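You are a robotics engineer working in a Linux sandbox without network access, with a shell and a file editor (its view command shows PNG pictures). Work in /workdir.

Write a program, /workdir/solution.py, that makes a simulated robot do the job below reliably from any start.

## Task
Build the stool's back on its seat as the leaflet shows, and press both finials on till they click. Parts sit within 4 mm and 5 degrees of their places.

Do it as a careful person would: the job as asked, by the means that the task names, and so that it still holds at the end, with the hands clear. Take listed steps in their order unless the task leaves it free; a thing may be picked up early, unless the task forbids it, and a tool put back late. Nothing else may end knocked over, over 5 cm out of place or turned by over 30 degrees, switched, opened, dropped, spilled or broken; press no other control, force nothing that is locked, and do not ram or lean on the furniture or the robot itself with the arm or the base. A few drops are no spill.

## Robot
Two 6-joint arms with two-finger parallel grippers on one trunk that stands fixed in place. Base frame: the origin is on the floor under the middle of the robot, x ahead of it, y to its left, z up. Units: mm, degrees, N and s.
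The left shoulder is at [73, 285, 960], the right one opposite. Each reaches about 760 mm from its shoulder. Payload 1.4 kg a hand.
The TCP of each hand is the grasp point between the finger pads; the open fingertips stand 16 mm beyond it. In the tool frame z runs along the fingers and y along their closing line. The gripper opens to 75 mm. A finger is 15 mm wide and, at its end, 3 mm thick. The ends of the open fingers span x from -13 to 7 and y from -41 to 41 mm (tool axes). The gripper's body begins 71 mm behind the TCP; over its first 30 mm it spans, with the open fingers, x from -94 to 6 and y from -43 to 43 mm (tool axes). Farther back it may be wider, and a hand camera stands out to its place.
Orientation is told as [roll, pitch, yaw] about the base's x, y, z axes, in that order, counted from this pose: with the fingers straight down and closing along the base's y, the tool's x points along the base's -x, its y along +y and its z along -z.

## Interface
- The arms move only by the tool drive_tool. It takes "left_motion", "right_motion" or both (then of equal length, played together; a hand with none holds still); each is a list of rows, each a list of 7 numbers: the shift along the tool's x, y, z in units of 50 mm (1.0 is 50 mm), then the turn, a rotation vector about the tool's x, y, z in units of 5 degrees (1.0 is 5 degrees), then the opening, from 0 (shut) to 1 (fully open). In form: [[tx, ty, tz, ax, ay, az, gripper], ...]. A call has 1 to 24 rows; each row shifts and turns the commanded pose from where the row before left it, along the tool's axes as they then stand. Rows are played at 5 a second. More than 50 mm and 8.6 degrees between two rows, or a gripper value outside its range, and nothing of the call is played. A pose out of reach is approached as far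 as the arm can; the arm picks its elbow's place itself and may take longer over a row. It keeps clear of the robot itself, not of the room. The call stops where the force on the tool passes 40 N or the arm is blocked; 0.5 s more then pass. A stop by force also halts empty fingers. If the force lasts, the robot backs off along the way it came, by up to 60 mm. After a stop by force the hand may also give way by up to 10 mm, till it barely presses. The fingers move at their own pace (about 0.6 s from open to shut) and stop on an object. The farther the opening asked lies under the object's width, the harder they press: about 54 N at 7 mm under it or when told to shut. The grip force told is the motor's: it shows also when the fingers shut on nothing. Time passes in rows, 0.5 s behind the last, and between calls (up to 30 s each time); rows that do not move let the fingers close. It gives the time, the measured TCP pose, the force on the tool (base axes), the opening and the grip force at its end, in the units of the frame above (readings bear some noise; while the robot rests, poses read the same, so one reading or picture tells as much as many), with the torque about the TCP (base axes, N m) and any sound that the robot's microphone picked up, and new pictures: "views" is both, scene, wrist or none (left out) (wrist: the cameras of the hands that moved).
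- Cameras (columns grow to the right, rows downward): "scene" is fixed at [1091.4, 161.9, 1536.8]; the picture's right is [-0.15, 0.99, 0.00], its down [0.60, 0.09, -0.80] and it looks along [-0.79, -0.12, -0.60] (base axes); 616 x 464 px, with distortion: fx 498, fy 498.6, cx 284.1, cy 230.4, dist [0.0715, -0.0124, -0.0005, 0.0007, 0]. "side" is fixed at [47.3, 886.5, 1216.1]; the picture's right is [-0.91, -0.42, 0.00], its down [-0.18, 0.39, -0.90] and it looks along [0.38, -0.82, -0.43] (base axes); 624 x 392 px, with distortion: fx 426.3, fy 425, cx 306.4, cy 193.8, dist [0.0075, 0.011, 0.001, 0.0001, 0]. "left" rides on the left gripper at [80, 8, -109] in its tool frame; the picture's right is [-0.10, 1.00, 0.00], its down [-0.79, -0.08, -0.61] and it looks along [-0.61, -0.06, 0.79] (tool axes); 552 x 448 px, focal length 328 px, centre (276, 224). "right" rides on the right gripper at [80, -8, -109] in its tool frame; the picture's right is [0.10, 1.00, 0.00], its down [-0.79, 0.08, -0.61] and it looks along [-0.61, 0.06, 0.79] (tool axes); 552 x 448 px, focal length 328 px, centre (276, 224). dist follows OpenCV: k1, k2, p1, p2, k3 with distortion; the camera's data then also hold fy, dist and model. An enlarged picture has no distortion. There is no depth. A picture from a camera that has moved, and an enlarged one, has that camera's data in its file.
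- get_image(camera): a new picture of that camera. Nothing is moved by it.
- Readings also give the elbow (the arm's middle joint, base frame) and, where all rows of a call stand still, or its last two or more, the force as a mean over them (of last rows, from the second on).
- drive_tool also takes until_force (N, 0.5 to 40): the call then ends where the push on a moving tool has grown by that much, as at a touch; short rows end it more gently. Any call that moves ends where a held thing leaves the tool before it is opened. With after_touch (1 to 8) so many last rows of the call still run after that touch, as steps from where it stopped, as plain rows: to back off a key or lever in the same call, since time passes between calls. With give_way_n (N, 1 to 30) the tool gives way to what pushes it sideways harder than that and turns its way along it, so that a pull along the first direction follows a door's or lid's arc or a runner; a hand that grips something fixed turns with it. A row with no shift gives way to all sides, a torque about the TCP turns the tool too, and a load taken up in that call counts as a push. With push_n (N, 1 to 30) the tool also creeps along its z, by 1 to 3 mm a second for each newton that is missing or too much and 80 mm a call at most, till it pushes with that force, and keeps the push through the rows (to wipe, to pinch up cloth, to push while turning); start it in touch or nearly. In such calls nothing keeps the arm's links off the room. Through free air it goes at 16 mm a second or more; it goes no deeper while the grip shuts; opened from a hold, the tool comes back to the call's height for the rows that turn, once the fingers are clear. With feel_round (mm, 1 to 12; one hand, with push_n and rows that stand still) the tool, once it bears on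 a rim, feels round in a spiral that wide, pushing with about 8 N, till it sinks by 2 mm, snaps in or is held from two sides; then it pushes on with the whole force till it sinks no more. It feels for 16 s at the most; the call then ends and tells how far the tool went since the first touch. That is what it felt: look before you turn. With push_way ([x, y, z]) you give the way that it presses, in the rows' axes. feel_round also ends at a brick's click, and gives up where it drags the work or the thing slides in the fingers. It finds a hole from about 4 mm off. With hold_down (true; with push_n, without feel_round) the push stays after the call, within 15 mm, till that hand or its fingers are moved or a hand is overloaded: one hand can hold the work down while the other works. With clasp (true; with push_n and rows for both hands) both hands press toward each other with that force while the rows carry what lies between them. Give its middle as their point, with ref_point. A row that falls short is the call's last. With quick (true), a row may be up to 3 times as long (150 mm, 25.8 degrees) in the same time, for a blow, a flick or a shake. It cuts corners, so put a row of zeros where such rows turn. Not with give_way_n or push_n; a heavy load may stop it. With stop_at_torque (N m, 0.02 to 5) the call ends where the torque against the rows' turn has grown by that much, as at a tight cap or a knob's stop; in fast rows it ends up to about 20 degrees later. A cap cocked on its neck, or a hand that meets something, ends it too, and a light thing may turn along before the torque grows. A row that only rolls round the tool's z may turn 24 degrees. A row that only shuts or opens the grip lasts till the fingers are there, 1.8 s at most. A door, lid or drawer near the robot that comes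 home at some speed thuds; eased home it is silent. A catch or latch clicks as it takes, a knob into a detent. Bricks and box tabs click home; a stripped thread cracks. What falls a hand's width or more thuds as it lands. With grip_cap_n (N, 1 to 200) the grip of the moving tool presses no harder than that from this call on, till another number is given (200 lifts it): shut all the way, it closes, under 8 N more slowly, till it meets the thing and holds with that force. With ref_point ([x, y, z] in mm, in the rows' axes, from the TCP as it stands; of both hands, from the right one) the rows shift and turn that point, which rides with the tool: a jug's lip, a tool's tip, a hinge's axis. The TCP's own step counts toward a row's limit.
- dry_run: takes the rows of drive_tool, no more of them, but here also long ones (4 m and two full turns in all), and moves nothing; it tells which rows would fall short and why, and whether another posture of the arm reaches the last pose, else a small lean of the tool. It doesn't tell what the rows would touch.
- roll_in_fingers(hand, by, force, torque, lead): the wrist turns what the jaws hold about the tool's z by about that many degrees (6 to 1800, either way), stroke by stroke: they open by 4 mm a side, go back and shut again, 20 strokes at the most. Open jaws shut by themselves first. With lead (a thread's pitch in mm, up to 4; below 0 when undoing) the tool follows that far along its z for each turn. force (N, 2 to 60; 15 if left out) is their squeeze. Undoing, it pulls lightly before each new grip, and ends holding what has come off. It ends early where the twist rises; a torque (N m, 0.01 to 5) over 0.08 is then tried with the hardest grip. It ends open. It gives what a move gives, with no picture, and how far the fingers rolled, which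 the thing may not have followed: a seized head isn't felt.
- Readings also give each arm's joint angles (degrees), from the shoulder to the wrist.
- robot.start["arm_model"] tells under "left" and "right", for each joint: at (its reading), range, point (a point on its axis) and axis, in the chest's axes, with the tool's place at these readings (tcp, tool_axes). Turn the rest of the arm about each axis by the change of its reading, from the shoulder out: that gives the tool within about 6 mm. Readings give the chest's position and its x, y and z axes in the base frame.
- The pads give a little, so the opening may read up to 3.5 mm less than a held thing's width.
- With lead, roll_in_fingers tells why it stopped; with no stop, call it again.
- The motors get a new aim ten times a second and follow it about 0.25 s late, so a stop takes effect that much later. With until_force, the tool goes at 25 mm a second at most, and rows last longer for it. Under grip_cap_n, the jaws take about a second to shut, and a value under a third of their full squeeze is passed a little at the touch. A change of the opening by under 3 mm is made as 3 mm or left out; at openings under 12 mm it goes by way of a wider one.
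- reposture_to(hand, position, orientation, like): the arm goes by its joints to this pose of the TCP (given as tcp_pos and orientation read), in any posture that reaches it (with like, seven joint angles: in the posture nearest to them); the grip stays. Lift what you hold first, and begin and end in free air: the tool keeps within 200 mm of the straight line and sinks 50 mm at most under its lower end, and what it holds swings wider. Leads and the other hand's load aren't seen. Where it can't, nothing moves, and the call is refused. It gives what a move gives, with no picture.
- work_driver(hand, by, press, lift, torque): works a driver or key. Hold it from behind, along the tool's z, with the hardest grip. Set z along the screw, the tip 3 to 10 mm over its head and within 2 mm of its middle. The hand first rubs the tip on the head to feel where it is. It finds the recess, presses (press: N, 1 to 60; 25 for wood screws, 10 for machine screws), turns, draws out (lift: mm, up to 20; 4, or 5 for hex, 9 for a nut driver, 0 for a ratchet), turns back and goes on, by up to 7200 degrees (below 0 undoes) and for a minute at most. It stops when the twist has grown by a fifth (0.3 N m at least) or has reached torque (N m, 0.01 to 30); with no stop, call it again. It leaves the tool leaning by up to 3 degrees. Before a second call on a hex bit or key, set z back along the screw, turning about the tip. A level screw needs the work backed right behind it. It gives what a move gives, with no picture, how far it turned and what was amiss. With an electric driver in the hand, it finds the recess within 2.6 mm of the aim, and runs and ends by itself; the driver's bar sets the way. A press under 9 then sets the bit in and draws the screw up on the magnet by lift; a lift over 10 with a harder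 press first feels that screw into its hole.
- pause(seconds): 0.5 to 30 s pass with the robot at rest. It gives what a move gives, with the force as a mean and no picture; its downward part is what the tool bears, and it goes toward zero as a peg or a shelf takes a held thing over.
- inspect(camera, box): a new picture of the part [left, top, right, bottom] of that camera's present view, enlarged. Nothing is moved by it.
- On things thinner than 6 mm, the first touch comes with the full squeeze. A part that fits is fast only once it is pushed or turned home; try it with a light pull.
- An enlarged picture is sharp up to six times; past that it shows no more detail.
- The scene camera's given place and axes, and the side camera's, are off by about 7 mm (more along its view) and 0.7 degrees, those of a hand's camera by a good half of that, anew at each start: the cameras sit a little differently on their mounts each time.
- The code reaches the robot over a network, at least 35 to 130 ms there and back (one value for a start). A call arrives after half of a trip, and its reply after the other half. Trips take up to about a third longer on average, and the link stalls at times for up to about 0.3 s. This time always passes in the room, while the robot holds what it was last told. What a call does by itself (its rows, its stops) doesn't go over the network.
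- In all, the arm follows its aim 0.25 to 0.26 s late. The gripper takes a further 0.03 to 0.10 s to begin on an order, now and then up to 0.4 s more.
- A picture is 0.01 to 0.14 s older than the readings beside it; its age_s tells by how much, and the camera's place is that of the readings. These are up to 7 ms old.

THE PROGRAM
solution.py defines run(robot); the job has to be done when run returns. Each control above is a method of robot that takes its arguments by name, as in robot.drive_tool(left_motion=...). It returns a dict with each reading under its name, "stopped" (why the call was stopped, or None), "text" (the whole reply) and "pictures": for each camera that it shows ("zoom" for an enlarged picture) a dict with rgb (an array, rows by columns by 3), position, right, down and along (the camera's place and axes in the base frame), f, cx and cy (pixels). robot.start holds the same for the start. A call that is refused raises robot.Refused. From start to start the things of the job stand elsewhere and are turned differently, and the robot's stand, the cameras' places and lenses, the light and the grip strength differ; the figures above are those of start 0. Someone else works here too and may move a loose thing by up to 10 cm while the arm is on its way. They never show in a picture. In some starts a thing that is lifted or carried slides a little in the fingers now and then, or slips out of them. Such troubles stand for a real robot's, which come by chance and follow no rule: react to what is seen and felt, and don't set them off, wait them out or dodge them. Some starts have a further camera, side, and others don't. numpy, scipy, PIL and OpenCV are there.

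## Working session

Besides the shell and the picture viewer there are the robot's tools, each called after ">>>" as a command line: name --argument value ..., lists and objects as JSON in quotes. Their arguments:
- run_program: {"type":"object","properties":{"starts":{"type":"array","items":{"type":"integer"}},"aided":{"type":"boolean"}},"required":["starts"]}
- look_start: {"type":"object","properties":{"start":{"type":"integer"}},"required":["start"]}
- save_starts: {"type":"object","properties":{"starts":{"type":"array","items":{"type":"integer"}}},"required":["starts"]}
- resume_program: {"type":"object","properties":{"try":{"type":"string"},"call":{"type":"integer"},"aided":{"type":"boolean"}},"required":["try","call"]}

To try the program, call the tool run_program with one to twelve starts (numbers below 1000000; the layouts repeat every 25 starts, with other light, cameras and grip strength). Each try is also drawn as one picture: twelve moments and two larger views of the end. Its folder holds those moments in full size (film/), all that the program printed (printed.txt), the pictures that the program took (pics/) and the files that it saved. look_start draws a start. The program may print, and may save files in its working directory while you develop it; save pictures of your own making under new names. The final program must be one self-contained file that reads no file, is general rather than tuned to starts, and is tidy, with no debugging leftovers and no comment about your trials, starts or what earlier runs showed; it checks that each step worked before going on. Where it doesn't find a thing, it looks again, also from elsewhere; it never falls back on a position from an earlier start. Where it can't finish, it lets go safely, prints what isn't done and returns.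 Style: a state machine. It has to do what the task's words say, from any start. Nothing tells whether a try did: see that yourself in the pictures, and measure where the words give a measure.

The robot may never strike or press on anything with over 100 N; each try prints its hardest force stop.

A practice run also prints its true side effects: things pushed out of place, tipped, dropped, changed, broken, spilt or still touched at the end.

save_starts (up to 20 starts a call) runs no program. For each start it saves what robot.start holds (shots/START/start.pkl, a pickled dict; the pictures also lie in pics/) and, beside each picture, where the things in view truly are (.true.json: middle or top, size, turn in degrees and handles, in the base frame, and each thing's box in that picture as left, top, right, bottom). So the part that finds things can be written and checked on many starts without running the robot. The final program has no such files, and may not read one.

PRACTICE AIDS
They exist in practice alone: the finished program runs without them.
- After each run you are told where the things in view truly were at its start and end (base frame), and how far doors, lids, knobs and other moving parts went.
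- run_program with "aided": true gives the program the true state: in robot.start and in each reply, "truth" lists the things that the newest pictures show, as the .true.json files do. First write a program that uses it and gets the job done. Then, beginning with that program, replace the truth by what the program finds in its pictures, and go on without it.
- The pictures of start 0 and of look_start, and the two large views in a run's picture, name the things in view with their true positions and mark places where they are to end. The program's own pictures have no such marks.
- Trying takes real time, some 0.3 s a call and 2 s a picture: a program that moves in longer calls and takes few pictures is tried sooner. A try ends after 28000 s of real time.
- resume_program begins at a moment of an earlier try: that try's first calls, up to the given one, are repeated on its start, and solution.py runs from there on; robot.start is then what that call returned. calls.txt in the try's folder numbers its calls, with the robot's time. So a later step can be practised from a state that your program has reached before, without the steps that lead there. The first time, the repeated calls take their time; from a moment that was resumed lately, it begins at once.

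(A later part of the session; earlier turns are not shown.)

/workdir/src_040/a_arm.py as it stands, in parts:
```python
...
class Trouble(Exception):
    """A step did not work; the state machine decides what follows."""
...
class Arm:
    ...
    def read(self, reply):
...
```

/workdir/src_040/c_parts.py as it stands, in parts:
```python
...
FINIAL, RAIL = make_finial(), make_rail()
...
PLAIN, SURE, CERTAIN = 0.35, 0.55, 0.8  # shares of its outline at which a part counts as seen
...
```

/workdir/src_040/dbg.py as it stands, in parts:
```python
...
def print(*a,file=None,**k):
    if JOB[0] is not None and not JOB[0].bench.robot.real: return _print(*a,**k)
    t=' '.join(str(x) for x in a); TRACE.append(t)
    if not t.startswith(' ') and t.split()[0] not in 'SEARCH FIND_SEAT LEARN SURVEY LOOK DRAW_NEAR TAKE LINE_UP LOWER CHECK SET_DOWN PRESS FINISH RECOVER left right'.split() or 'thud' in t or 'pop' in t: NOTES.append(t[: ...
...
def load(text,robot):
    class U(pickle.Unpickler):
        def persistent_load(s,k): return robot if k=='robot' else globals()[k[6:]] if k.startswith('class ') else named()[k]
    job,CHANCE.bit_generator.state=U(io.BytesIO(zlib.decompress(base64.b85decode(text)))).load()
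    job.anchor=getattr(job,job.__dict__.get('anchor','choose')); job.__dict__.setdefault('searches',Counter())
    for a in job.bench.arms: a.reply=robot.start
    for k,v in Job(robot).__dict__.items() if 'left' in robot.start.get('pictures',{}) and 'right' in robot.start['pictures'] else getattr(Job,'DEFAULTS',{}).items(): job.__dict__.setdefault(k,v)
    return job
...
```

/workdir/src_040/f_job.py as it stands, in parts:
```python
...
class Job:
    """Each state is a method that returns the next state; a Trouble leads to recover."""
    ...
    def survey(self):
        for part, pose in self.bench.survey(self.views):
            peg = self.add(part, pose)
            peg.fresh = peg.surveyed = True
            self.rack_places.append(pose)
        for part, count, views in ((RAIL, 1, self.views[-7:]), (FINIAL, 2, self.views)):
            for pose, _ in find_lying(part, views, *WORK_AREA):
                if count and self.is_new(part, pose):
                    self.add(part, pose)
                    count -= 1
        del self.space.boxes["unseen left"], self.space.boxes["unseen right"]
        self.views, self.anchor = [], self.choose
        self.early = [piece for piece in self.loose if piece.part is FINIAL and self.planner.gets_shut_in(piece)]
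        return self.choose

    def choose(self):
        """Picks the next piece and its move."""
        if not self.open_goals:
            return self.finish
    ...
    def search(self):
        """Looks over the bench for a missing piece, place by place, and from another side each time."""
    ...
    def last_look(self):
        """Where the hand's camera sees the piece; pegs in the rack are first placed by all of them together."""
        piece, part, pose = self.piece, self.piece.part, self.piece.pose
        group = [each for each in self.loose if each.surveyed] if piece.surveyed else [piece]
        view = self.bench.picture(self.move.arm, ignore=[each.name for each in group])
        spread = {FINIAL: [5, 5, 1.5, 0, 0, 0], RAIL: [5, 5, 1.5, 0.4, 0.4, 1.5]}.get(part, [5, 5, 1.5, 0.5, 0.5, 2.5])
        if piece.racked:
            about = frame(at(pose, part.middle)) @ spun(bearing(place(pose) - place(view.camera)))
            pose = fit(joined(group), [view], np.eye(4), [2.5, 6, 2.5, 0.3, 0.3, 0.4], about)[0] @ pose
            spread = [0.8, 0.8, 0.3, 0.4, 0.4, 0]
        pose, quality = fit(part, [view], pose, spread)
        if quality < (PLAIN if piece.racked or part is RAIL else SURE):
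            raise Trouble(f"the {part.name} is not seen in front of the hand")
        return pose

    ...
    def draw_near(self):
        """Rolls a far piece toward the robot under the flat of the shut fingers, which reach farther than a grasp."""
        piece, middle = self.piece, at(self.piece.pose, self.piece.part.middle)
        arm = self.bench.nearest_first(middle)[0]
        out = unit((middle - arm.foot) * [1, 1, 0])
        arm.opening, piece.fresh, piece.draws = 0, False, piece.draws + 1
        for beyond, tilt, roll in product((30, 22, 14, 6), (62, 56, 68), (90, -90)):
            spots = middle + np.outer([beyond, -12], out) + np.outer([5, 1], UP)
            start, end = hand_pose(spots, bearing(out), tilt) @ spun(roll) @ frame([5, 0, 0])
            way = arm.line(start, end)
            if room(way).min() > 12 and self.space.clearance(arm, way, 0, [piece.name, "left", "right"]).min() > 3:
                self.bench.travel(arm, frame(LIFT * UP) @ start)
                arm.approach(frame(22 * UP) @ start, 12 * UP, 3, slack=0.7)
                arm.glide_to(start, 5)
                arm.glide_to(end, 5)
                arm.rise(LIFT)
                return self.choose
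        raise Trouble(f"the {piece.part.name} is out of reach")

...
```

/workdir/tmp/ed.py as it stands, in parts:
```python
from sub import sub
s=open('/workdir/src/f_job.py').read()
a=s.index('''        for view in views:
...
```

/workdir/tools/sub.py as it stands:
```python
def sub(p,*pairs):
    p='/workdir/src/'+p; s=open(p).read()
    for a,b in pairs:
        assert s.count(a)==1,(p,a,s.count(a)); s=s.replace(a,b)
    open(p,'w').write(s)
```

```bash
cd /workdir; cat src/dbg.py | cut -c1-220 | head -80; cat tools/res.py
```

```text
# ===== development only
import pickle, traceback, time, io, base64, zlib, sys
np.set_printoptions(precision=1, suppress=True, linewidth=200)
_print=print; TRACE=[]; NOTES=[]
def print(*a,file=None,**k):
    if JOB[0] is not None and not JOB[0].bench.robot.real: return _print(*a,**k)
    t=' '.join(str(x) for x in a); TRACE.append(t)
    if not t.startswith(' ') and t.split()[0] not in 'SEARCH FIND_SEAT LEARN SURVEY LOOK DRAW_NEAR TAKE LINE_UP LOWER CHECK SET_DOWN PRESS FINISH RECOVER left right'.split() or 'thud' in t or 'pop' in t: NOTES.append(t[:
class Logged:
    def __init__(s, robot):
        s.r = robot; s.start = robot.start; s.Refused = robot.Refused; s.log = []; s.clock = 0
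        s.log.append(dict(name='start', kw={}, reply=s.strip(robot.start)))
    def strip(s, r):
        e = {k: v for k, v in r.items() if k != 'pictures'}
        e['pictures'] = {c: {k: v for k, v in p.items() if k != 'rgb'} for c, p in r.get('pictures', {}).items()}
        return e
    def __getattr__(s, name):
        if name.startswith('__'): raise AttributeError(name)
        def call(**kw):
            try: r = getattr(s.r, name)(**kw)
            except s.Refused as e:
                s.log.append(dict(name=name, kw=kw, refused=str(e))); print('REFUSED', name, e); raise
            s.log.append(dict(name=name, kw=kw, reply=s.strip(r)))
            if r.get('stopped'): print('STOPPED', s.n, r['stopped'])
            for k in r:
                if 'out of reach' in k: print(' '*('by 0.0 mm' in str(r[k]))+'SHORT', s.n, k[:5], r[k])
            for l in r.get('text','').split('\n'):
                if 'leant' in l: print('LEANT', s.n, l)
            for k in r:
                if 'sound' in k or 'hear' in k: print('  SOUND', s.n, k, r[k])
            if 'clock' in r: s.clock = r['clock']
            return r
        return call
    @property
    def n(s): return len(s.log) - 1 + OFFSET
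    @property
    def real(s): return type(s.r).__name__ != 'Replay'
    def save(s):
        if s.real: pickle.dump(s.log, open('log.pkl', 'wb')); open('trace.txt','w').write('\n'.join(TRACE)+'\n')
OFFSET = 0; RESUME = None; KEEP = False; FITS = []; STOP_AT = None; JOB = [None]
def show(a):
    print(a.name,len(a.sightings),'zero',a.error[ZERO],'foot',a.foot,'lens',a.error[9:15],'sag',a.error[SAG],'white',a.white*100, *['%d:%.1f'%(len(s.holes),np.sqrt(((s.seen.ravel()-s.linear(a)[0])**2).mean())*FOCAL) for 
def ori(p): return 'lean %.1f@%d yaw %.1f'%(lean(p),bearing(p[:3,2]),bearing(p[:3,0]))
_fit=fit
def fit(part,views,pose,spread,about=None,rounds=20):
    r=_fit(part,views,pose,spread,about,rounds)
    if rounds>=20:
        print('   fit',part.name,'#%d'%views[0].arm.robot.n,''.join(v.arm.name[0] for v in views),place(r[0]),'moved',at(r[0],part.middle)-at(pose,part.middle),ori(r[0]),'q %.2f'%r[1])
    if KEEP and (rounds>=20 or KEEP>1): FITS.append((part,views,pose,r,views[0].arm.robot.n,[v.camera for v in views],[v.shows(apply(r[0],part.outline(place(inverse(r[0])@v.camera))[0])) for v in views]))
    return r
_approach=Arm.approach
def approach(s,pose,back,tolerance,points=((0,0,0),),slack=0.):
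    n=s.robot.n; _approach(s,pose,back,tolerance,points,slack); P=np.array(points,float)
    print('   approach',s.name,s.robot.n-n,'miss',*(apply(s.pose_at(s.joints),P)-apply(pose,P)),'bias',s.bias)
Arm.approach=approach
_lean_on=Arm.lean_on
def lean_on(s,rest,force):
    _lean_on(s,rest,force); print('   lean',force,'tcp',place(s.pose_at(s.joints))-place(s.pose_at(rest)),'turn',turn_of(s.pose_at(s.joints)@inverse(s.pose_at(rest))),'F',s.force,'w',s.width)
Arm.lean_on=lean_on
_sink=Arm.sink
def sink(s,pose,force,**o):
    _sink(s,pose,force,**o); print('   sink: tcp off',place(s.pose_at(s.joints))-place(pose),'turn',turn_of(s.pose_at(s.joints)@inverse(pose)),'F',s.force,'w',s.width)
Arm.sink=sink
_let_go=Job.let_go
def let_go(s):
    a=s.move.arm; print('   release: off',at(s.held_pose,s.piece.part.middle)-at(s.target,s.piece.part.middle),ori(s.held_pose),'F',a.force,'w',a.width); _let_go(s)
Job.let_go=let_go
_grip=Arm.grip
def grip(s,opening,force=200):
    _grip(s,opening,force)
    if not opening: print('   grip',force,'w',s.width,'F',s.force)
Arm.grip=grip
Arm.force=property(lambda s:np.array(s.reply.get(s.name+'_mean force',s.reply[s.name+'_force'])))
Arm.weight=0; Arm.ahead=np.zeros((0,6)); Arm.shunned=[]; Arm.touching=False; Piece.guessed=False; Piece.draws=0; Piece.surveyed=False; Arm.heard=''; Arm.learnt=True; Move.failures=0; Move.ties={}
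def named(): return {**{p.name:p for p in (SPINDLE,POST,RAIL,FINIAL)},**{'g '+g.name:g for g in GOALS}}
def dump(job):
    ids={id(v):k for k,v in named().items()}; ids[id(job.bench.robot)]='robot'
    anchor=job.anchor; job.anchor=anchor.__name__
"""res.py RUN call [state] [extra.py]: builds solution.py to resume RUN at that call"""
import sys,pickle,glob,os
D,n=sys.argv[1],int(sys.argv[2]); S=pickle.load(open(glob.glob(f'/workdir/runs/{D}*')[0]+'/states.pkl','rb'))
keys=[k for k in S if k[0]==n and (len(sys.argv)<4 or k[1]==sys.argv[3])]; print(keys); k=keys[0]
open('/workdir/dev/resume.py','w').write(f"RESUME=({k[1]!r},{S[k]!r}); OFFSET={n}\n")
os.system('sh /workdir/tools/b.sh dev/resume.py '+' '.join(sys.argv[4:]))
```

```bash
cd /workdir; python - <<'E'
import pickle,numpy as np
L=pickle.load(open('runs/040_start611/log.pkl','rb'))
for n in range(301,314):
    e=L[n]; r=e['reply']
    if 'left_tcp_pos' not in r: print(n,e['name']); continue
    m=e['kw'].get('left_motion')
    print(n,e['name'],len(m) if m else '',r['left_tcp_pos'],r['left_orientation'],'F',r['left_force'],'J',r['left_joint angles'],r.get('stopped'), r.get('heard'))
print(L[310]['reply']['text'][:900])
E
```

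```text
301 inspect
302 drive_tool 13 [585.1, 129.9, 974.6] [7.7, -45.2, -82.7] F [10.3, 0.7, 1.5] J [10.1, 50.0, 0.0, 40.2, 63.9, 50.8, -60.1] None None
303 drive_tool 13 [583.8, 128.8, 972.5] [7.6, -45.4, -82.8] F [11.0, -0.2, 1.0] J [10.2, 49.5, 0.0, 41.8, 63.0, 50.7, -60.1] None None
304 drive_tool 13 [580.8, 130.0, 975.3] [7.7, -45.1, -83.1] F [1.4, 0.5, -3.0] J [10.2, 48.7, 0.0, 42.4, 63.4, 50.8, -60.5] None None
305 get_image
306 inspect
307 pause  [581.0, 129.4, 975.9] [7.8, -45.1, -83.2] F [1.7, 0.6, -3.2] J [10.2, 48.6, 0.0, 42.4, 63.4, 50.8, -60.5] None None
308 drive_tool 3 [581.1, 129.3, 976.2] [7.9, -45.1, -83.3] F [5.0, -0.5, -0.9] J [10.2, 48.7, 0.0, 42.2, 63.4, 50.8, -60.5] None None
309 drive_tool 10 [598.2, 127.3, 1015.2] [14.7, -46.3, -88.3] F [-8.0, 1.0, -5.8] J [10.1, 55.5, 0.0, 21.8, 72.2, 50.8, -60.7] None None
310 pause  [582.1, 130.8, 955.9] [1.3, -43.2, -78.6] F [8.1, -1.0, -0.5] J [10.1, 58.0, 0.0, 28.0, 73.4, 51.0, -60.6] stopped (left hand): the force on the tool passed its limit at 40 N (the readings are from after the stop); the commanded pose is now the measured one None
311 drive_tool 3 [584.0, 131.1, 955.7] [2.0, -43.2, -79.0] F [8.1, -0.3, 0.1] J [10.1, 57.7, 0.0, 28.7, 72.5, 51.2, -60.6] None None
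312 pause  [584.1, 131.1, 955.7] [2.0, -43.3, -79.0] F [7.8, -0.5, 0.4] J [10.1, 57.7, 0.0, 28.8, 72.5, 51.2, -60.6] None None
313 drive_tool 3 [584.1, 131.1, 955.8] [2.1, -43.2, -79.0] F [7.4, -0.7, 0.2] J [10.1, 57.7, 0.0, 28.8, 72.5, 51.2, -60.6] None None
clock: 669.5
left_tcp_pos: [582.1, 130.8, 955.9]
left_orientation: [1.3, -43.2, -78.6]
left_force: [8.1, -1.0, -0.5]
left_mean force: [-23.47, 2.1, -13.29]
left_torque: [0.04, 0.02, 0.0]
left_width: 29.8
left_finger_force: 59.3
left_joint angles: [10.1, 58.0, 0.0, 28.0, 73.4, 51.0, -60.6]
left_elbow: [300.1, 257.3, 1100.0]
right_tcp_pos: [356.7, -56.6, 1111.8]
right_orientation: [7.2, -38.8, 32.8]
right_force: [-0.2, 1.3, -0.1]
right_mean force: [-1.92, -2.16, -2.27]
right_torque: [-0.04, 0.02, 0.0]
right_width: 75.0
right_finger_force: 0.1
right_joint angles: [37.0, 3.4, 0.0, 76.7, 60.8, 85.4, 3.3]
right_elbow: [88.0, -279.0, 1223.8]
chest position: [-0.1, -0.0, 960.0]
chest axes: [[1.0, 0.0, -0.0001], [0.0, 1.0, 0.0], [0.0001, 0.0, 1.0]]
stops so far: 1, the hardest at 40 N
stopped (left hand): the force on the tool passed its limit at 40 N (the readings are from after the stop); the c
```

```bash
cd /workdir; for s in 620 645; do echo == $s; awk '/fit rail.*lr/{f=1} f' runs/040_start$s/trace.txt | grep -v "fit group\|fit pin\|lean 1[048]\|lean 2[26]" | sed -n '8,90p' | cut -c1-170; done
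```

```text
== 620
   release: off [ 0.4 -0.4  0.7] lean 0.5@29 yaw 0.2 F [1.3 0.1 1.5] w 30.1
   fit rail #338 lr [ -0.7  -0.3 129.7] moved [-0.8 -0.2  0.4] lean 0.5@139 yaw 0.0 q 0.76
LOOK #338 t=702 
   fit finial #344 r [ 270.7 -348.4  -17.2] moved [-0.6  0.8 -0. ] lean 79.0@-59 yaw -59.1 q 0.93
   fit finial #344 r [ 270.3 -348.7  -17.2] moved [-0.8 -0.2 -0. ] lean 79.0@-60 yaw -60.0 q 0.93
DRAW_NEAR #344 t=715 
   approach right 2 miss [-0.5 -0.   3.2] bias [ 0.   1.1 -2.   1.3 -0.2 -0.1]
LOOK #351 t=748 
   fit finial #357 r [ 248.6 -351.2  -17.2] moved [-2.5  0.2 -0. ] lean 79.0@-75 yaw -75.0 q 0.94
   fit finial #357 r [ 246.8 -350.5  -17.2] moved [-2.  -0.2 -0. ] lean 79.0@-74 yaw -74.9 q 0.92
DRAW_NEAR #357 t=757 
the finial is out of reach
RECOVER #357 t=757 
LOOK #360 t=771 
   fit finial #366 r [ 249.2 -351.   -17.2] moved [-0.2  0.2  0. ] lean 79.0@-81 yaw -81.9 q 0.94
   fit finial #366 r [ 247.  -351.9  -17.2] moved [-0.2 -0.   0. ] lean 79.0@-83 yaw -83.4 q 0.92
DRAW_NEAR #366 t=782 
the finial is out of reach
RECOVER #366 t=782 
LOOK #369 t=801 
   fit finial #375 r [ 251.2 -350.8  -17.2] moved [-0.  -0.2  0. ] lean 79.0@-82 yaw -82.1 q 0.94
   fit finial #375 r [ 249.3 -350.8  -17.2] moved [-0.2  0.2  0. ] lean 79.0@-82 yaw -82.9 q 0.92
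DRAW_NEAR #375 t=810 
the finial is out of reach
RECOVER #375 t=810 
LOOK #378 t=830 
   fit finial #384 r [ 248.2 -350.8  -17.2] moved [ 0.2 -0.1  0. ] lean 79.0@-82 yaw -82.4 q 0.93
   fit finial #384 r [ 247.3 -350.4  -17.2] moved [-0.3 -0.6  0. ] lean 79.0@-82 yaw -83.0 q 0.93
TAKE #384 t=838 right finial no. 10 at [ 250.  -371.8  -13. ] cost 59 tilt 52 head 50 -> (array([-55., -35.,  15.]), 79)
   fit finial #387 r [ 249.1 -348.7  -18.7] moved [ 1.8  1.7 -1.5] lean 79.0@-82 yaw -83.0 q 0.85
   approach right 4 miss [ 0.4 -0.5  1.6] bias [ 0.1  3.4 -6.3  3.7  0.1 -0.4]
   grip 8 w 28.6 F [-6.5  0.2  2.2]
   grip 200 w 27.7 F [-5.9  0.   2.4]
SET_DOWN #395 t=883 
   release: off [-0.7  3.5  5.1] lean 79.5@-139 yaw -141.5 F [ 0.1  0.3 -0.3] w 28.4
LOOK #404 t=904 
   fit finial #412 l [-26.  -23.3  10.8] moved [-1.4 -1.5 -0. ] lean 79.0@-142 yaw -142.4 q 0.88
   fit finial #412 l [-25.8 -25.3  10.8] moved [-0.4  0.3  0. ] lean 79.0@-144 yaw -144.6 q 0.93
TAKE #412 t=919 left finial no. 10 at [-43.4 -37.8  15. ] cost 25 tilt -33 head -144 -> (array([-92.,  35.,  22.]), 0)
   fit finial #415 l [-28.4 -24.6  12.2] moved [-2.6  0.6  1.4] lean 79.0@-144 yaw -144.6 q 0.92
   approach left 3 miss [-0.6 -0.4 -0.7] bias [-0.3  0.2 -0.5  0.5  0.2  0. ]
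   grip 8 w 29.1 F [-1.3 -0.   2.7]
   grip 200 w 28.2 F [-0.5 -1.5  2.6]
SET_DOWN #422 t=958 
   release: off [0.7 0.4 2.7] lean 0.6@-151 yaw -30.1 F [ 0.7 -0.5 -1.3] w 28.9
LOOK #429 t=976 
   fit finial #435 l [-91.2  35.6  -0. ] moved [-1.5 -1.5  0. ] lean 0.0@0 yaw -0.4 q 0.89
   fit finial #435 l [-91.   33.8  -0. ] moved [-0.5 -0.8  0. ] lean 0.0@0 yaw 0.5 q 0.85
TAKE #435 t=984 left finial no. 10 at [-91.2  35.6  22. ] cost 5 tilt 20 head -22 -> left finial
   fit finial #438 l [-92.1  34.9   0.8] moved [-0.9 -0.7  0.8] lean 0.0@0 yaw -0.4 q 0.83
   approach left 2 miss [-0.4  0.8 -1.6] bias [-0.1 -0.1 -0.4  0.3 -0.2 -0.2]
   grip 8 w 29.1 F [-0.1  0.3  2.1]
   grip 200 w 28.2 F [0.8 0.4 4.1]
LINE_UP #444 t=1008 
   fit finial #450 lr [ 47.2 120.2 199.3] moved [-0.2 -3.2 -0. ] lean 1.0@-178 yaw -7.1 q 0.87
   fit finial #450 lr [ 47.2 120.1 199.1] moved [ 0.1 -3.  -0.2] lean 0.6@115 yaw -7.1 q 0.87
   approach left 3 miss [ 0.2 -0.7  0.4] bias [-0.2  0.2 -0.7  0.3 -0.1 -0.1]
   fit finial #455 lr [ 48.9 124.1 179.1] moved [ 0.8  1.9 -1.3] lean 1.4@-8 yaw -7.6 q 0.85
   approach left 2 miss [ 0.6  0.5 -0.6] bias [-0.1  0.2 -0.5  0.2 -0.2 -0.2]
   fit finial #459 lr [ 48.7 123.5 179.4] moved [-0.8  0.1  0. ] lean 1.1@-173 yaw -7.5 q 0.85
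LOWER #459 t=1038 
   sink: tcp off [-0.3 -0.1  1. ] turn [ 0.1 -0.1 -0. ] F [1.  0.  4.3] w 28.2
PRESS #460 t=1043 
  SOUND 462 heard snap
   lean 0 tcp [ 0.3  0.2 -0.5] turn [ 0.2 -0.1  0.1] F [-3.   1.  -0.7] w 28.2
   release: off [0.  0.1 0.5] lean 0.4@-120 yaw -7.5 F [-3.   1.  -0.7] w 28.2
LOOK #465 t=1055 
   fit finial #471 r [-104.1 -454.3  -17.2] moved [0.4 0.4 0. ] lean 79.0@46 yaw 46.3 q 0.93
   fit finial #471 r [-105.3 -454.7  -17.2] moved [-0.1  0.1  0. ] lean 79.0@46 yaw 46.2 q 0.94
TAKE #471 t=1065 right finial no. 11 at [ -90.3 -439.1  -13. ] cost 27 tilt -19 head 46 -> (array([ -92., -100.,   22.]), 0)
   fit finial #474 r [-106.1 -453.9  -17.2] moved [-0.8  0.8 -0. ] lean 79.0@46 yaw 46.2 q 0.92
   approach right 1 miss [-0.4  1.  -1.4] bias [-0.  -0.1  0.1 -0.   0.1 -0.1]
   grip 8 w 29.1 F [1.  1.  2.9]
   grip 200 w 28.2 F [0.9 0.9 3.2]
SET_DOWN #479 t=1090 
   release: off [0.7 0.1 0.8] lean 0.5@-144 yaw 44.9 F [ 0.4  0.  -2.1] w 28.9
LOOK #487 t=1109 
   fit finial #495 l [ -89.5 -101.5   -0. ] moved [-1.  -0.7  0. ] lean 0.0@0 yaw -0.1 q 0.90
   fit finial #495 l [ -90.4 -103.5   -0. ] moved [-0.8  0.8  0. ] lean 0.0@0 yaw -1.1 q 0.83
TAKE #495 t=1124 right finial no. 11 at [ -89.5 -101.5   22. ] cost 8 tilt 30 head 37 -> right finial
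   fit finial #500 r [-91.  -98.8   1.3] moved [-1.5  2.6  1.3] lean 0.0@0 yaw -0.1 q 0.89
   approach right 3 miss [ 0.1 -1.7 -0.2] bias [-0.1  0.1 -0.4  0.  -0.1 -0.1]
   grip 8 w 28.9 F [-2.8 -3.4  1.4]
== 645
   sink: tcp off [ 0.8 -0.3 -0.3] turn [-0.2  0.3  0.3] F [5.9 0.6 5.2] w 30.4
CHECK #306 t=644 
   release: off [ 1.1 -0.4  0.1] lean 0.4@38 yaw 0.3 F [5.9 0.6 5.2] w 30.4
   fit rail #310 lr [ -0.6  -0.  129.7] moved [-0.6  0.3 -0. ] lean 0.2@136 yaw 0.1 q 0.72
LOOK #310 t=649 
   fit finial #316 r [-103.6 -454.8  -17.2] moved [ 0.1 -0.1  0. ] lean 79.0@46 yaw 46.4 q 0.92
   fit finial #316 r [-102.4 -454.1  -17.2] moved [1.7 1.7 0. ] lean 79.0@47 yaw 47.5 q 0.94
TAKE #316 t=662 right finial no. 10 at [ -87.8 -438.2  -13. ] cost 25 tilt -19 head 47 -> (array([ -92., -100.,   22.]), 0)
   fit finial #319 r [-105.3 -454.   -16.8] moved [-2.9  0.1  0.4] lean 79.0@47 yaw 47.5 q 0.90
   approach right 1 miss [-0.2 -1.1 -1.2] bias [ 0.1 -0.1 -0.   0.   0.1  0.2]
   grip 8 w 29.1 F [-0.1  0.8  2.2]
   grip 200 w 28.2 F [-0.5  1.   2.8]
SET_DOWN #324 t=691 
   release: off [ 1.  -2.3  3.5] lean 0.4@-140 yaw 44.8 F [ 0.7  1.2 -2.9] w 29.0
LOOK #331 t=708 
   fit finial #339 l [ -86.6 -105.3    0. ] moved [-0.9 -0.7  0. ] lean 0.0@0 yaw 1.6 q 0.86
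   fit finial #339 l [ -90.  -106.9    0. ] moved [-0.3 -0.1  0. ] lean 0.0@0 yaw -1.1 q 0.82
TAKE #339 t=722 left finial no. 10 at [ -86.6 -105.3   22. ] cost 6 tilt 20 head -43 -> left finial
   fit finial #342 l [ -89.8 -104.9    2.1] moved [-3.2  0.4  2.1] lean 0.0@0 yaw 1.6 q 0.83
   approach left 2 miss [-1.4 -0.7 -0.9] bias [-0.1 -0.1 -0.2 -0.  -0.  -0.1]
   grip 8 w 29.1 F [-2.6  3.4  1.1]
   grip 200 w 28.3 F [-2.6  3.2  1.4]
LINE_UP #348 t=744 
   fit finial #354 lr [ 46.  118.8 199.7] moved [ 0.4 -3.   0.3] lean 0.8@39 yaw -7.9 q 0.84
   fit finial #354 lr [ 46.  118.8 199.7] moved [ 0.5 -3.   0.2] lean 1.0@43 yaw -7.9 q 0.84
   approach left 3 miss [-0.3  0.5  0.6] bias [-0.2  0.2 -0.7  0.3  0.1  0. ]
   fit finial #359 lr [ 48.9 125.  180. ] moved [ 0.3  1.8 -0.6] lean 1.6@172 yaw -7.4 q 0.83
   approach left 2 miss [-0.3 -0.5  2.2] bias [-0.2  0.2 -0.6  0.1 -0.1  0. ]
   fit finial #363 lr [ 47.5 122.2 182.3] moved [-0.1 -0.2  0.1] lean 1.1@-5 yaw -7.6 q 0.83
LOWER #363 t=774 
   sink: tcp off [-0.2 -0.1  1.8] turn [-0.3 -0.2 -0. ] F [ 4.3 -0.4  3.8] w 28.3
PRESS #364 t=780 
  SOUND 366 heard snap
   lean 0 tcp [-0.8 -0.3 -1.2] turn [ 0.1  0.1 -0.1] F [-1.9  0.4 -0.4] w 28.3
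   release: off [-1.  -0.4  0.6] lean 0.2@120 yaw -7.6 F [-1.9  0.4 -0.4] w 28.3
LOOK #369 t=792 
   fit finial #375 r [ 269.  -343.8  -17.2] moved [-1.2 -0.1  0. ] lean 79.0@-58 yaw -58.6 q 0.94
   fit finial #375 r [ 268.9 -351.2  -17.2] moved [-0.8 -0.4  0. ] lean 79.0@-59 yaw -59.3 q 0.93
DRAW_NEAR #375 t=804 
   approach right 2 miss [ 0.8 -0.6  0.5] bias [ 0.2  0.3 -0.1 -0.3  0.1  0.1]
LOOK #383 t=838 
   fit finial #389 r [ 257.1 -351.3  -17.2] moved [-0.3 -0.2  0. ] lean 79.0@-74 yaw -74.0 q 0.94
   fit finial #389 r [ 251.4 -354.1  -17.2] moved [-1.6 -1.6  0. ] lean 79.0@-72 yaw -72.4 q 0.94
DRAW_NEAR #389 t=848 
   approach right 2 miss [ 1.9 -0.9  4.5] bias [ 0.3  0.5 -0.2 -0.1  0.2  0.1]
LOOK #396 t=879 
   fit finial #402 r [ 238.4 -349.1  -17.2] moved [-2.1 -1.1  0. ] lean 79.0@-85 yaw -85.4 q 0.93
   fit finial #402 r [ 241.1 -348.4  -17.2] moved [-0.9 -0.1  0. ] lean 79.0@-86 yaw -86.6 q 0.92
TAKE #402 t=889 right finial no. 11 at [ 240.2 -370.6  -13. ] cost 58 tilt 52 head 48 -> (array([-55., -35.,  15.]), 79)
   fit finial #405 r [ 239.8 -347.3  -20.3] moved [ 1.4  1.8 -3.1] lean 79.0@-85 yaw -85.4 q 0.85
   approach right 3 miss [-0.2 -1.4  1.6] bias [ 0.4  0.4 -0.1 -0.5  0.3  0.4]
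   grip 8 w 28.5 F [-8.8  0.3  2.1]
   grip 200 w 27.7 F [-8.5 -0.1  2.5]
SET_DOWN #412 t=922 
   release: off [-0.  -0.5  3.1] lean 79.3@-119 yaw -119.7 F [1.5 1.5 0. ] w 28.2
LOOK #419 t=941 
   fit finial #427 l [-25.7 -19.9  10.8] moved [-0.6 -0.3  0. ] lean 79.0@-130 yaw -130.1 q 0.91
   fit finial #427 l [-27.5 -23.5  10.8] moved [0.3 0.4 0. ] lean 79.0@-130 yaw -130.4 q 0.92
TAKE #427 t=955 left finial no. 11 at [-41.5 -39.9  15. ] cost 28 tilt -18 head -130 -> (array([ -92., -100.,   22.]), 0)
   fit finial #430 l [-30.4 -21.8  12.5] moved [-2.9  1.7  1.7] lean 79.0@-130 yaw -130.4 q 0.92
   approach left 3 miss [-1.7 -1.1  0.2] bias [-0.4  0.4 -0.9  0.7  0.3  0. ]
   grip 8 w 28.8 F [-0.6  0.   2.1]
   grip 200 w 28.0 F [-1.4 -0.1  2.5]
SET_DOWN #437 t=988 
   release: off [ 1.5 -0.7  4.6] lean 0.8@152 yaw -37.4 F [ 0.6 -0.3 -0.2] w 28.6
LOOK #444 t=1005 
   fit finial #450 l [ -91.9 -101.4    0. ] moved [-1.1 -1.2  0. ] lean 0.0@0 yaw 1.3 q 0.86
   fit finial #450 l [ -92.9 -102.3    0. ] moved [-0.6  0.3  0. ] lean 0.0@0 yaw 0.3 q 0.83
TAKE #450 t=1014 right finial no. 11 at [ -91.9 -101.4   22. ] cost 8 tilt 30 head 38 -> right finial
   fit finial #455 r [-93.1 -95.9   1.2] moved [-1.1  5.6  1.2] lean 0.0@0 yaw 1.3 q 0.86
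   approach right 3 miss [-1.  -1.6 -1.3] bias [ 0.2  0.2 -0.8  0.2  0.2  0.3]
   grip 8 w 29.3 F [-2.7 -3.2  1.3]
   grip 200 w 28.5 F [-3.1 -3.3  1.1]
LINE_UP #462 t=1048 
   fit finial #468 rl [  50.9 -120.1  208.5] moved [-0.2  2.9 -1.2] lean 1.2@167 yaw 29.7 q 0.92
   fit finial #468 rl [  50.9 -120.2  208.5] moved [-0.2  3.  -1.2] lean 1.3@150 yaw 29.8 q 0.92
   approach right 3 miss [ 0.2 -1.1 -1.5] bias [ 0.4 -0.2 -0.2 -0.2  0.1  0.3]
   fit finial #473 rl [  50.8 -125.6  177.7] moved [ 2.1 -1.8 -0.8] lean 0.3@-134 yaw 29.9 q 0.93
   approach right 1 miss [-0.4  0.2  0.4] bias [ 0.4 -0.1 -0.2 -0.2  0.1  0.2]
   fit finial #476 rl [  47.5 -122.5  180.7] moved [-0.2 -0.   0.3] lean 0.9@-39 yaw 29.9 q 0.88
LOWER #476 t=1074 
   sink: tcp off [2.4 0.2 1.8] turn [ 0.4 -0.5  0.1] F [5.3 3.1 5.3] w 28.2
PRESS #477 t=1080 
```

```bash
cd /workdir; PYTHONPATH=tools python - <<'E'
from sub import sub
sub('f_job.py',
('''        if quality < (PLAIN if piece.racked or part is RAIL else SURE):
''','''        if quality < (PLAIN if piece.racked or (part is RAIL and self.setbacks) else SURE):
'''),
('''(62, 56, 68), (90, -90)):''','''(62, 56, 68, 50), (90, -90)):'''),
('''                return self.choose
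        raise Trouble(f"the {piece.part.name} is out of reach")
''','''                return self.choose
        if self.move is None:
            raise Trouble(f"the {piece.part.name} is out of reach")
        return self.take
'''))
E
python - <<'E'
import pickle,glob,re,numpy as np
for d in sorted(glob.glob('runs/0[34][05689]_start*')):
    try: T=open(d+'/trace.txt').read().split('\n'); L=pickle.load(open(d+'/log.pkl','rb'))
    except Exception: continue
    for i,l in enumerate(T):
        m=re.match(r'TAKE #(\d+).* (left|right) rail.*cost (\d+) tilt (-?\d+) head (-?\d+) -> rail',l)
        if m:
            nx=[x for x in T[i+1:i+12] if re.match(r'\s+fit group #',x)]
            if nx:
                n=int(re.search(r'#(\d+)',nx[0])[1]); J=[e['reply'][m[2]+'_joint angles'] for e in L[n-4:n] if 'reply' in e and m[2]+'_joint angles' in e['reply']]
                if J and J[-1][3]<52: print(d[5:],int(d.split('start')[1])%25,m[2],m[3],m[4],m[5],J[-1])
E
```

```text
036_start312 12 left 9 45 -24 [24.8, 47.5, 0.0, 43.0, 47.2, 61.6, -30.8]
036_start313 13 left 10 48 25 [8.6, 47.5, 0.0, 41.8, 65.2, 54.5, -54.3]
036_start314 14 left 8 29 -9 [15.3, 43.4, 0.0, 44.6, 65.9, 72.1, -33.5]
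036_start316 16 left 8 34 -39 [22.2, 45.7, 0.0, 42.9, 66.7, 64.9, -39.0]
036_start319 19 left 8 39 -5 [15.6, 47.2, 0.0, 40.7, 60.5, 61.5, -45.4]
036_start320 20 left 9 40 -261 [7.7, 44.7, 0.0, 46.6, 65.0, 60.9, -44.5]
036_start321 21 left 7 34 -40 [24.7, 44.4, 0.0, 43.6, 63.9, 65.4, -42.4]
038_start322 22 left 7 34 -42 [31.8, 42.8, 0.0, 48.0, 64.6, 68.7, -36.7]
038_start323 23 left 10 44 4 [10.6, 48.7, 0.0, 41.8, 54.1, 61.6, -32.9]
038_start324 24 left 8 45 -23 [25.7, 49.1, 0.0, 39.5, 49.2, 63.5, -31.8]
038_start337 12 left 8 39 -19 [25.6, 49.1, 0.0, 37.6, 53.0, 66.5, -27.7]
038_start345 20 left 9 40 -261 [8.2, 45.8, 0.0, 43.6, 66.0, 61.1, -44.7]
038_start370 20 left 9 45 -266 [7.6, 46.1, 0.0, 44.9, 64.3, 56.0, -47.3]
038_start395 20 left 9 40 -261 [8.3, 44.4, 0.0, 46.5, 65.6, 62.0, -43.9]
038_start420 20 left 9 45 -266 [7.5, 45.6, 0.0, 45.9, 64.0, 55.7, -48.0]
038_start445 20 left 9 45 -266 [7.5, 45.1, 0.0, 46.2, 63.3, 55.9, -47.9]
039_start501 1 left 8 44 33 [18.7, 45.0, 0.0, 48.6, 51.7, 64.2, -30.7]
039_start503 3 left 9 44 -20 [18.7, 44.7, 0.0, 49.3, 50.9, 62.1, -31.2]
039_start504 4 left 9 34 -8 [9.9, 45.5, 0.0, 42.8, 69.9, 70.6, -35.9]
039_start506 6 left 7 35 49 [18.6, 42.3, 0.0, 47.6, 67.3, 66.4, -45.8]
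039_start507 7 left 7 34 -33 [14.0, 40.1, 0.0, 50.6, 68.5, 59.8, -54.5]
039_start508 8 left 11 44 -66 [23.2, 51.5, 0.0, 37.3, 49.7, 72.2, -19.5]
039_start520 20 left 8 40 46 [8.2, 45.8, 0.0, 43.6, 65.4, 61.5, -43.9]
039_start545 20 left 10 45 -265 [7.5, 45.7, 0.0, 45.5, 63.4, 56.2, -48.0]
039_start570 20 left 10 45 -266 [7.1, 46.0, 0.0, 45.9, 63.2, 55.7, -48.3]
040_start601 1 left 8 44 28 [19.1, 52.9, 0.0, 33.1, 60.9, 61.5, -35.9]
040_start603 3 left 11 44 -25 [19.1, 50.1, 0.0, 37.9, 58.4, 59.0, -36.2]
040_start606 6 left 6 35 49 [18.7, 40.7, 0.0, 51.0, 65.2, 66.3, -45.7]
040_start608 8 right 11 45 21 [12.0, 44.3, 0.0, 48.6, 49.2, 65.9, -27.8]
040_start611 11 left 9 45 76 [9.7, 50.1, 0.0, 35.9, 67.1, 52.2, -58.0]
040_start611 11 left 7 34 12 [10.6, 44.9, 0.0, 37.8, 67.8, 63.2, -50.7]
040_start614 14 left 9 30 -24 [15.4, 44.7, 0.0, 42.9, 65.5, 72.0, -32.9]
040_start616 16 left 8 35 -40 [22.6, 45.6, 0.0, 42.6, 67.5, 65.5, -39.0]
040_start620 20 left 10 46 -260 [7.8, 45.3, 0.0, 46.5, 63.5, 55.1, -48.2]
040_start645 20 left 9 40 -261 [8.1, 43.9, 0.0, 47.9, 64.3, 62.0, -44.0]
```

```bash
cd /workdir; cat > dev/stop1.py <<'E'
_sd=Job.set_down
def sd(s):
    _sd(s); return None
sd.__name__='set_down'
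Job.set_down=sd
E
sed -n 80,134p src/dbg.py | cut -c1-200 | grep -n "STOP_AT\|def run" ; python tools/res.py 040_start620 357 draw_near dev/stop1.py
```

```text
34:        if STOP_AT and STOP_AT(s,name): return None
45:def run(robot):
[(357, 'draw_near')]
```

>>> resume_program --try "040_start620" --call 357

```text
start 620: the program ran to its end; ended at 860 s after 37 calls; force stops 0; side effects: none; picture: runs/041_start620/film.png
truly, at the start (base frame, mm): back post middle [575.0, -290.0, 842.0], turned -90.0 degrees; spindle middle [505.0, -150.0, 827.0], turned -90.0 degrees; spindle middle [435.0, -220.0, 827.0], turned -90.0 degrees; spindle middle [505.0, -220.0, 827.0], turned -90.0 degrees; spindle middle [505.0, -290.0, 827.0], turned -90.0 degrees; spindle middle [575.0, -220.0, 827.0], turned -90.0 degrees; spindle middle [435.0, -150.0, 827.0], turned -90.0 degrees; back post middle [575.0, -150.0, 842.0], turned -90.0 degrees; back rail middle [436.0, 493.0, 756.0], turned 69.0 degrees; ball finial middle [736.0, -256.0, 754.0], turned 121.0 degrees; ball finial middle [366.0, -336.0, 754.0], turned -136.0 degrees; stool seat middle [458.0, 100.0, 754.0], turned -90.0 degrees
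truly, at the end (base frame, mm): back post middle [500.0, -22.0, 845.0], turned -75.0 degrees; spindle middle [565.0, 36.0, 830.0], turned -65.0 degrees; spindle middle [565.0, 164.0, 830.0], turned -37.0 degrees; spindle middle [580.0, 78.0, 830.0], turned -48.0 degrees; spindle middle [580.0, 122.0, 830.0], turned -59.0 degrees; spindle middle [537.0, 1.0, 830.0], turned -68.0 degrees; spindle middle [537.0, 199.0, 830.0], turned -44.0 degrees; back post middle [500.0, 222.0, 845.0], turned -67.0 degrees; back rail middle [539.0, 100.0, 914.0], turned -90.0 degrees; ball finial middle [363.0, -3.0, 786.0], turned 93.0 degrees; ball finial middle [366.0, -336.0, 754.0], turned -136.0 degrees; stool seat middle [458.0, 100.0, 754.0], turned -90.0 degrees; leaflet middle [793.0, 492.0, 873.0], turned -93.0 degrees
END #394 t=860 placed 9
```

```bash
cd /workdir; cut -c1-170 runs/041_start620/trace.txt
```

```text
DRAW_NEAR #357 t=0 
   approach right 1 miss [-0.9 -0.1  3.6] bias [-0.   0.7 -1.3  0.9 -0.2 -0.1]
LOOK #363 t=776 
   fit finial #369 r [ 211.4 -356.9  -17.2] moved [-2.8  1.3  0. ] lean 79.0@-48 yaw -48.7 q 0.08
   fit finial #369 r [ 212.3 -345.7  -17.2] moved [-0.7  2.9  0. ] lean 79.0@-50 yaw -50.5 q 0.12
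LOOK #369 t=785 
   fit finial #375 r [ 215.2 -341.9  -17.2] moved [-0.1  0.2  0. ] lean 79.0@-119 yaw -119.4 q 0.93
   fit finial #375 r [ 214.6 -343.   -17.2] moved [-0.2 -0.2  0. ] lean 79.0@-120 yaw -120.0 q 0.84
TAKE #375 t=800 right finial no. 10 at [ 204.6 -360.7  -13. ] cost 30 tilt 45 head 48 -> (array([ -92., -100.,   22.]), 0)
   fit finial #378 r [ 214.4 -341.3  -18.7] moved [-0.9  0.5 -1.5] lean 79.0@-119 yaw -119.4 q 0.94
   approach right 3 miss [-0.8 -0.3 -1.3] bias [ 0.1  1.4 -2.6  1.6  0.2 -0. ]
   grip 8 w 28.9 F [-9.1  0.4  1.9]
   grip 200 w 28.1 F [-8.2  0.1  1.9]
SET_DOWN #385 t=839 
   release: off [ 0.6 -1.7  5.2] lean 0.3@95 yaw -30.2 F [-0.3 -0.6 -0.5] w 28.7
END #394 t=860 placed 9
```

```bash
cd /workdir; cat src/[a-y]_*.py > solution.py; cp solution.py tmp/final_042.py; cp -r src src_042; python -m py_compile solution.py && echo ok; awk 'length>120' solution.py; wc -l solution.py; python -m pyflakes solution.py 2>&1 | head; grep -n "open(\|pickle\|truth\|print(" solution.py; grep -n "#" solution.py | grep -v "# ----" | cut -c1-200 | sed 's/.*#/#/' | head -70
```

```text
ok
2094 solution.py
python3.13: No module named pyflakes
1629:                print(trouble)
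1781:            print(f"a {part.name} was not found")
2072:        print("not done:", ", ".join(goal.name for goal in GOALS if goal not in self.placed))
# how far a sliding joint trails its aim
# a way that surely takes up a joint's play
# N mm for a degree, a degree
# how far from a grasp the hand takes its last look
# the corner that the hand's camera sees
# the slab that both arms stand on
# the middle of the bench, in the base frame
# An arm's errors: joint zeros, its place, the camera's shift and turn, sag and play of the joints.
# what changes from picture to picture
# x, z and thickness, in the tool's frame
# hand and camera, from the plinth
# what the hand holds, as balls, and in newtons
# postures soon to be taken
# poses at which a grasp has failed
# more than friction explains: the commanded pose has drifted from the aim
# a stretched arm needs wider corrections
# in line, or blocked
# the fingertips may come close to a top
# the robot guards itself by its readings
# the dark disc of a hole lies a little under its rim
# hues at which a tint's likeness rises and fades
# the camera washes out what is bright
# the piece of its shape by which it is lined up
# the grip in which it is lowered into place
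# grips to take it with, one after the other, and the openings to expect
# its pose when it lies on a top with its middle over the origin
# centre, radius and direction of slices, for a quick search
# tool poses in the part's frame
# its collar may be in line with its ball
# caught off its middle, a hard grip would shoot it away
# taken by its ends, it is apt to squirm out of the fingers
# it is lined up best with the fingers raised
# what the rail leaves free of a post
# shares of its outline at which a part counts as seen
# a sheen hides the wood's colour
# then its bore shows, darker than all sides of its underside
# a stretched arm is unsteady
# they tell the rack's place better than its outline does
# how much wider than a part the fingers open
# whether it has been seen closely since the last move
# whether only a search has shown it so far
# whether its pose stems from the views of the whole rack
# how often it has been drawn nearer
# for each arm, how its last view of the goal had to be corrected
# standing, it is best well clear of the back; lying, it may roll over the edge
# it goes on its pin only after standing upright, which leaves no doubt about its axis
# after a setback, the next look is from another side
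# the cost of a move that leaves no room for error
# the anchor is the state at which work begins anew
# in one view alone, a standing peg may look like a lying one
# the hole may not be in the hand's own view yet
# a strained arm would spring aside when the fingers open
# it has caught half-way
```

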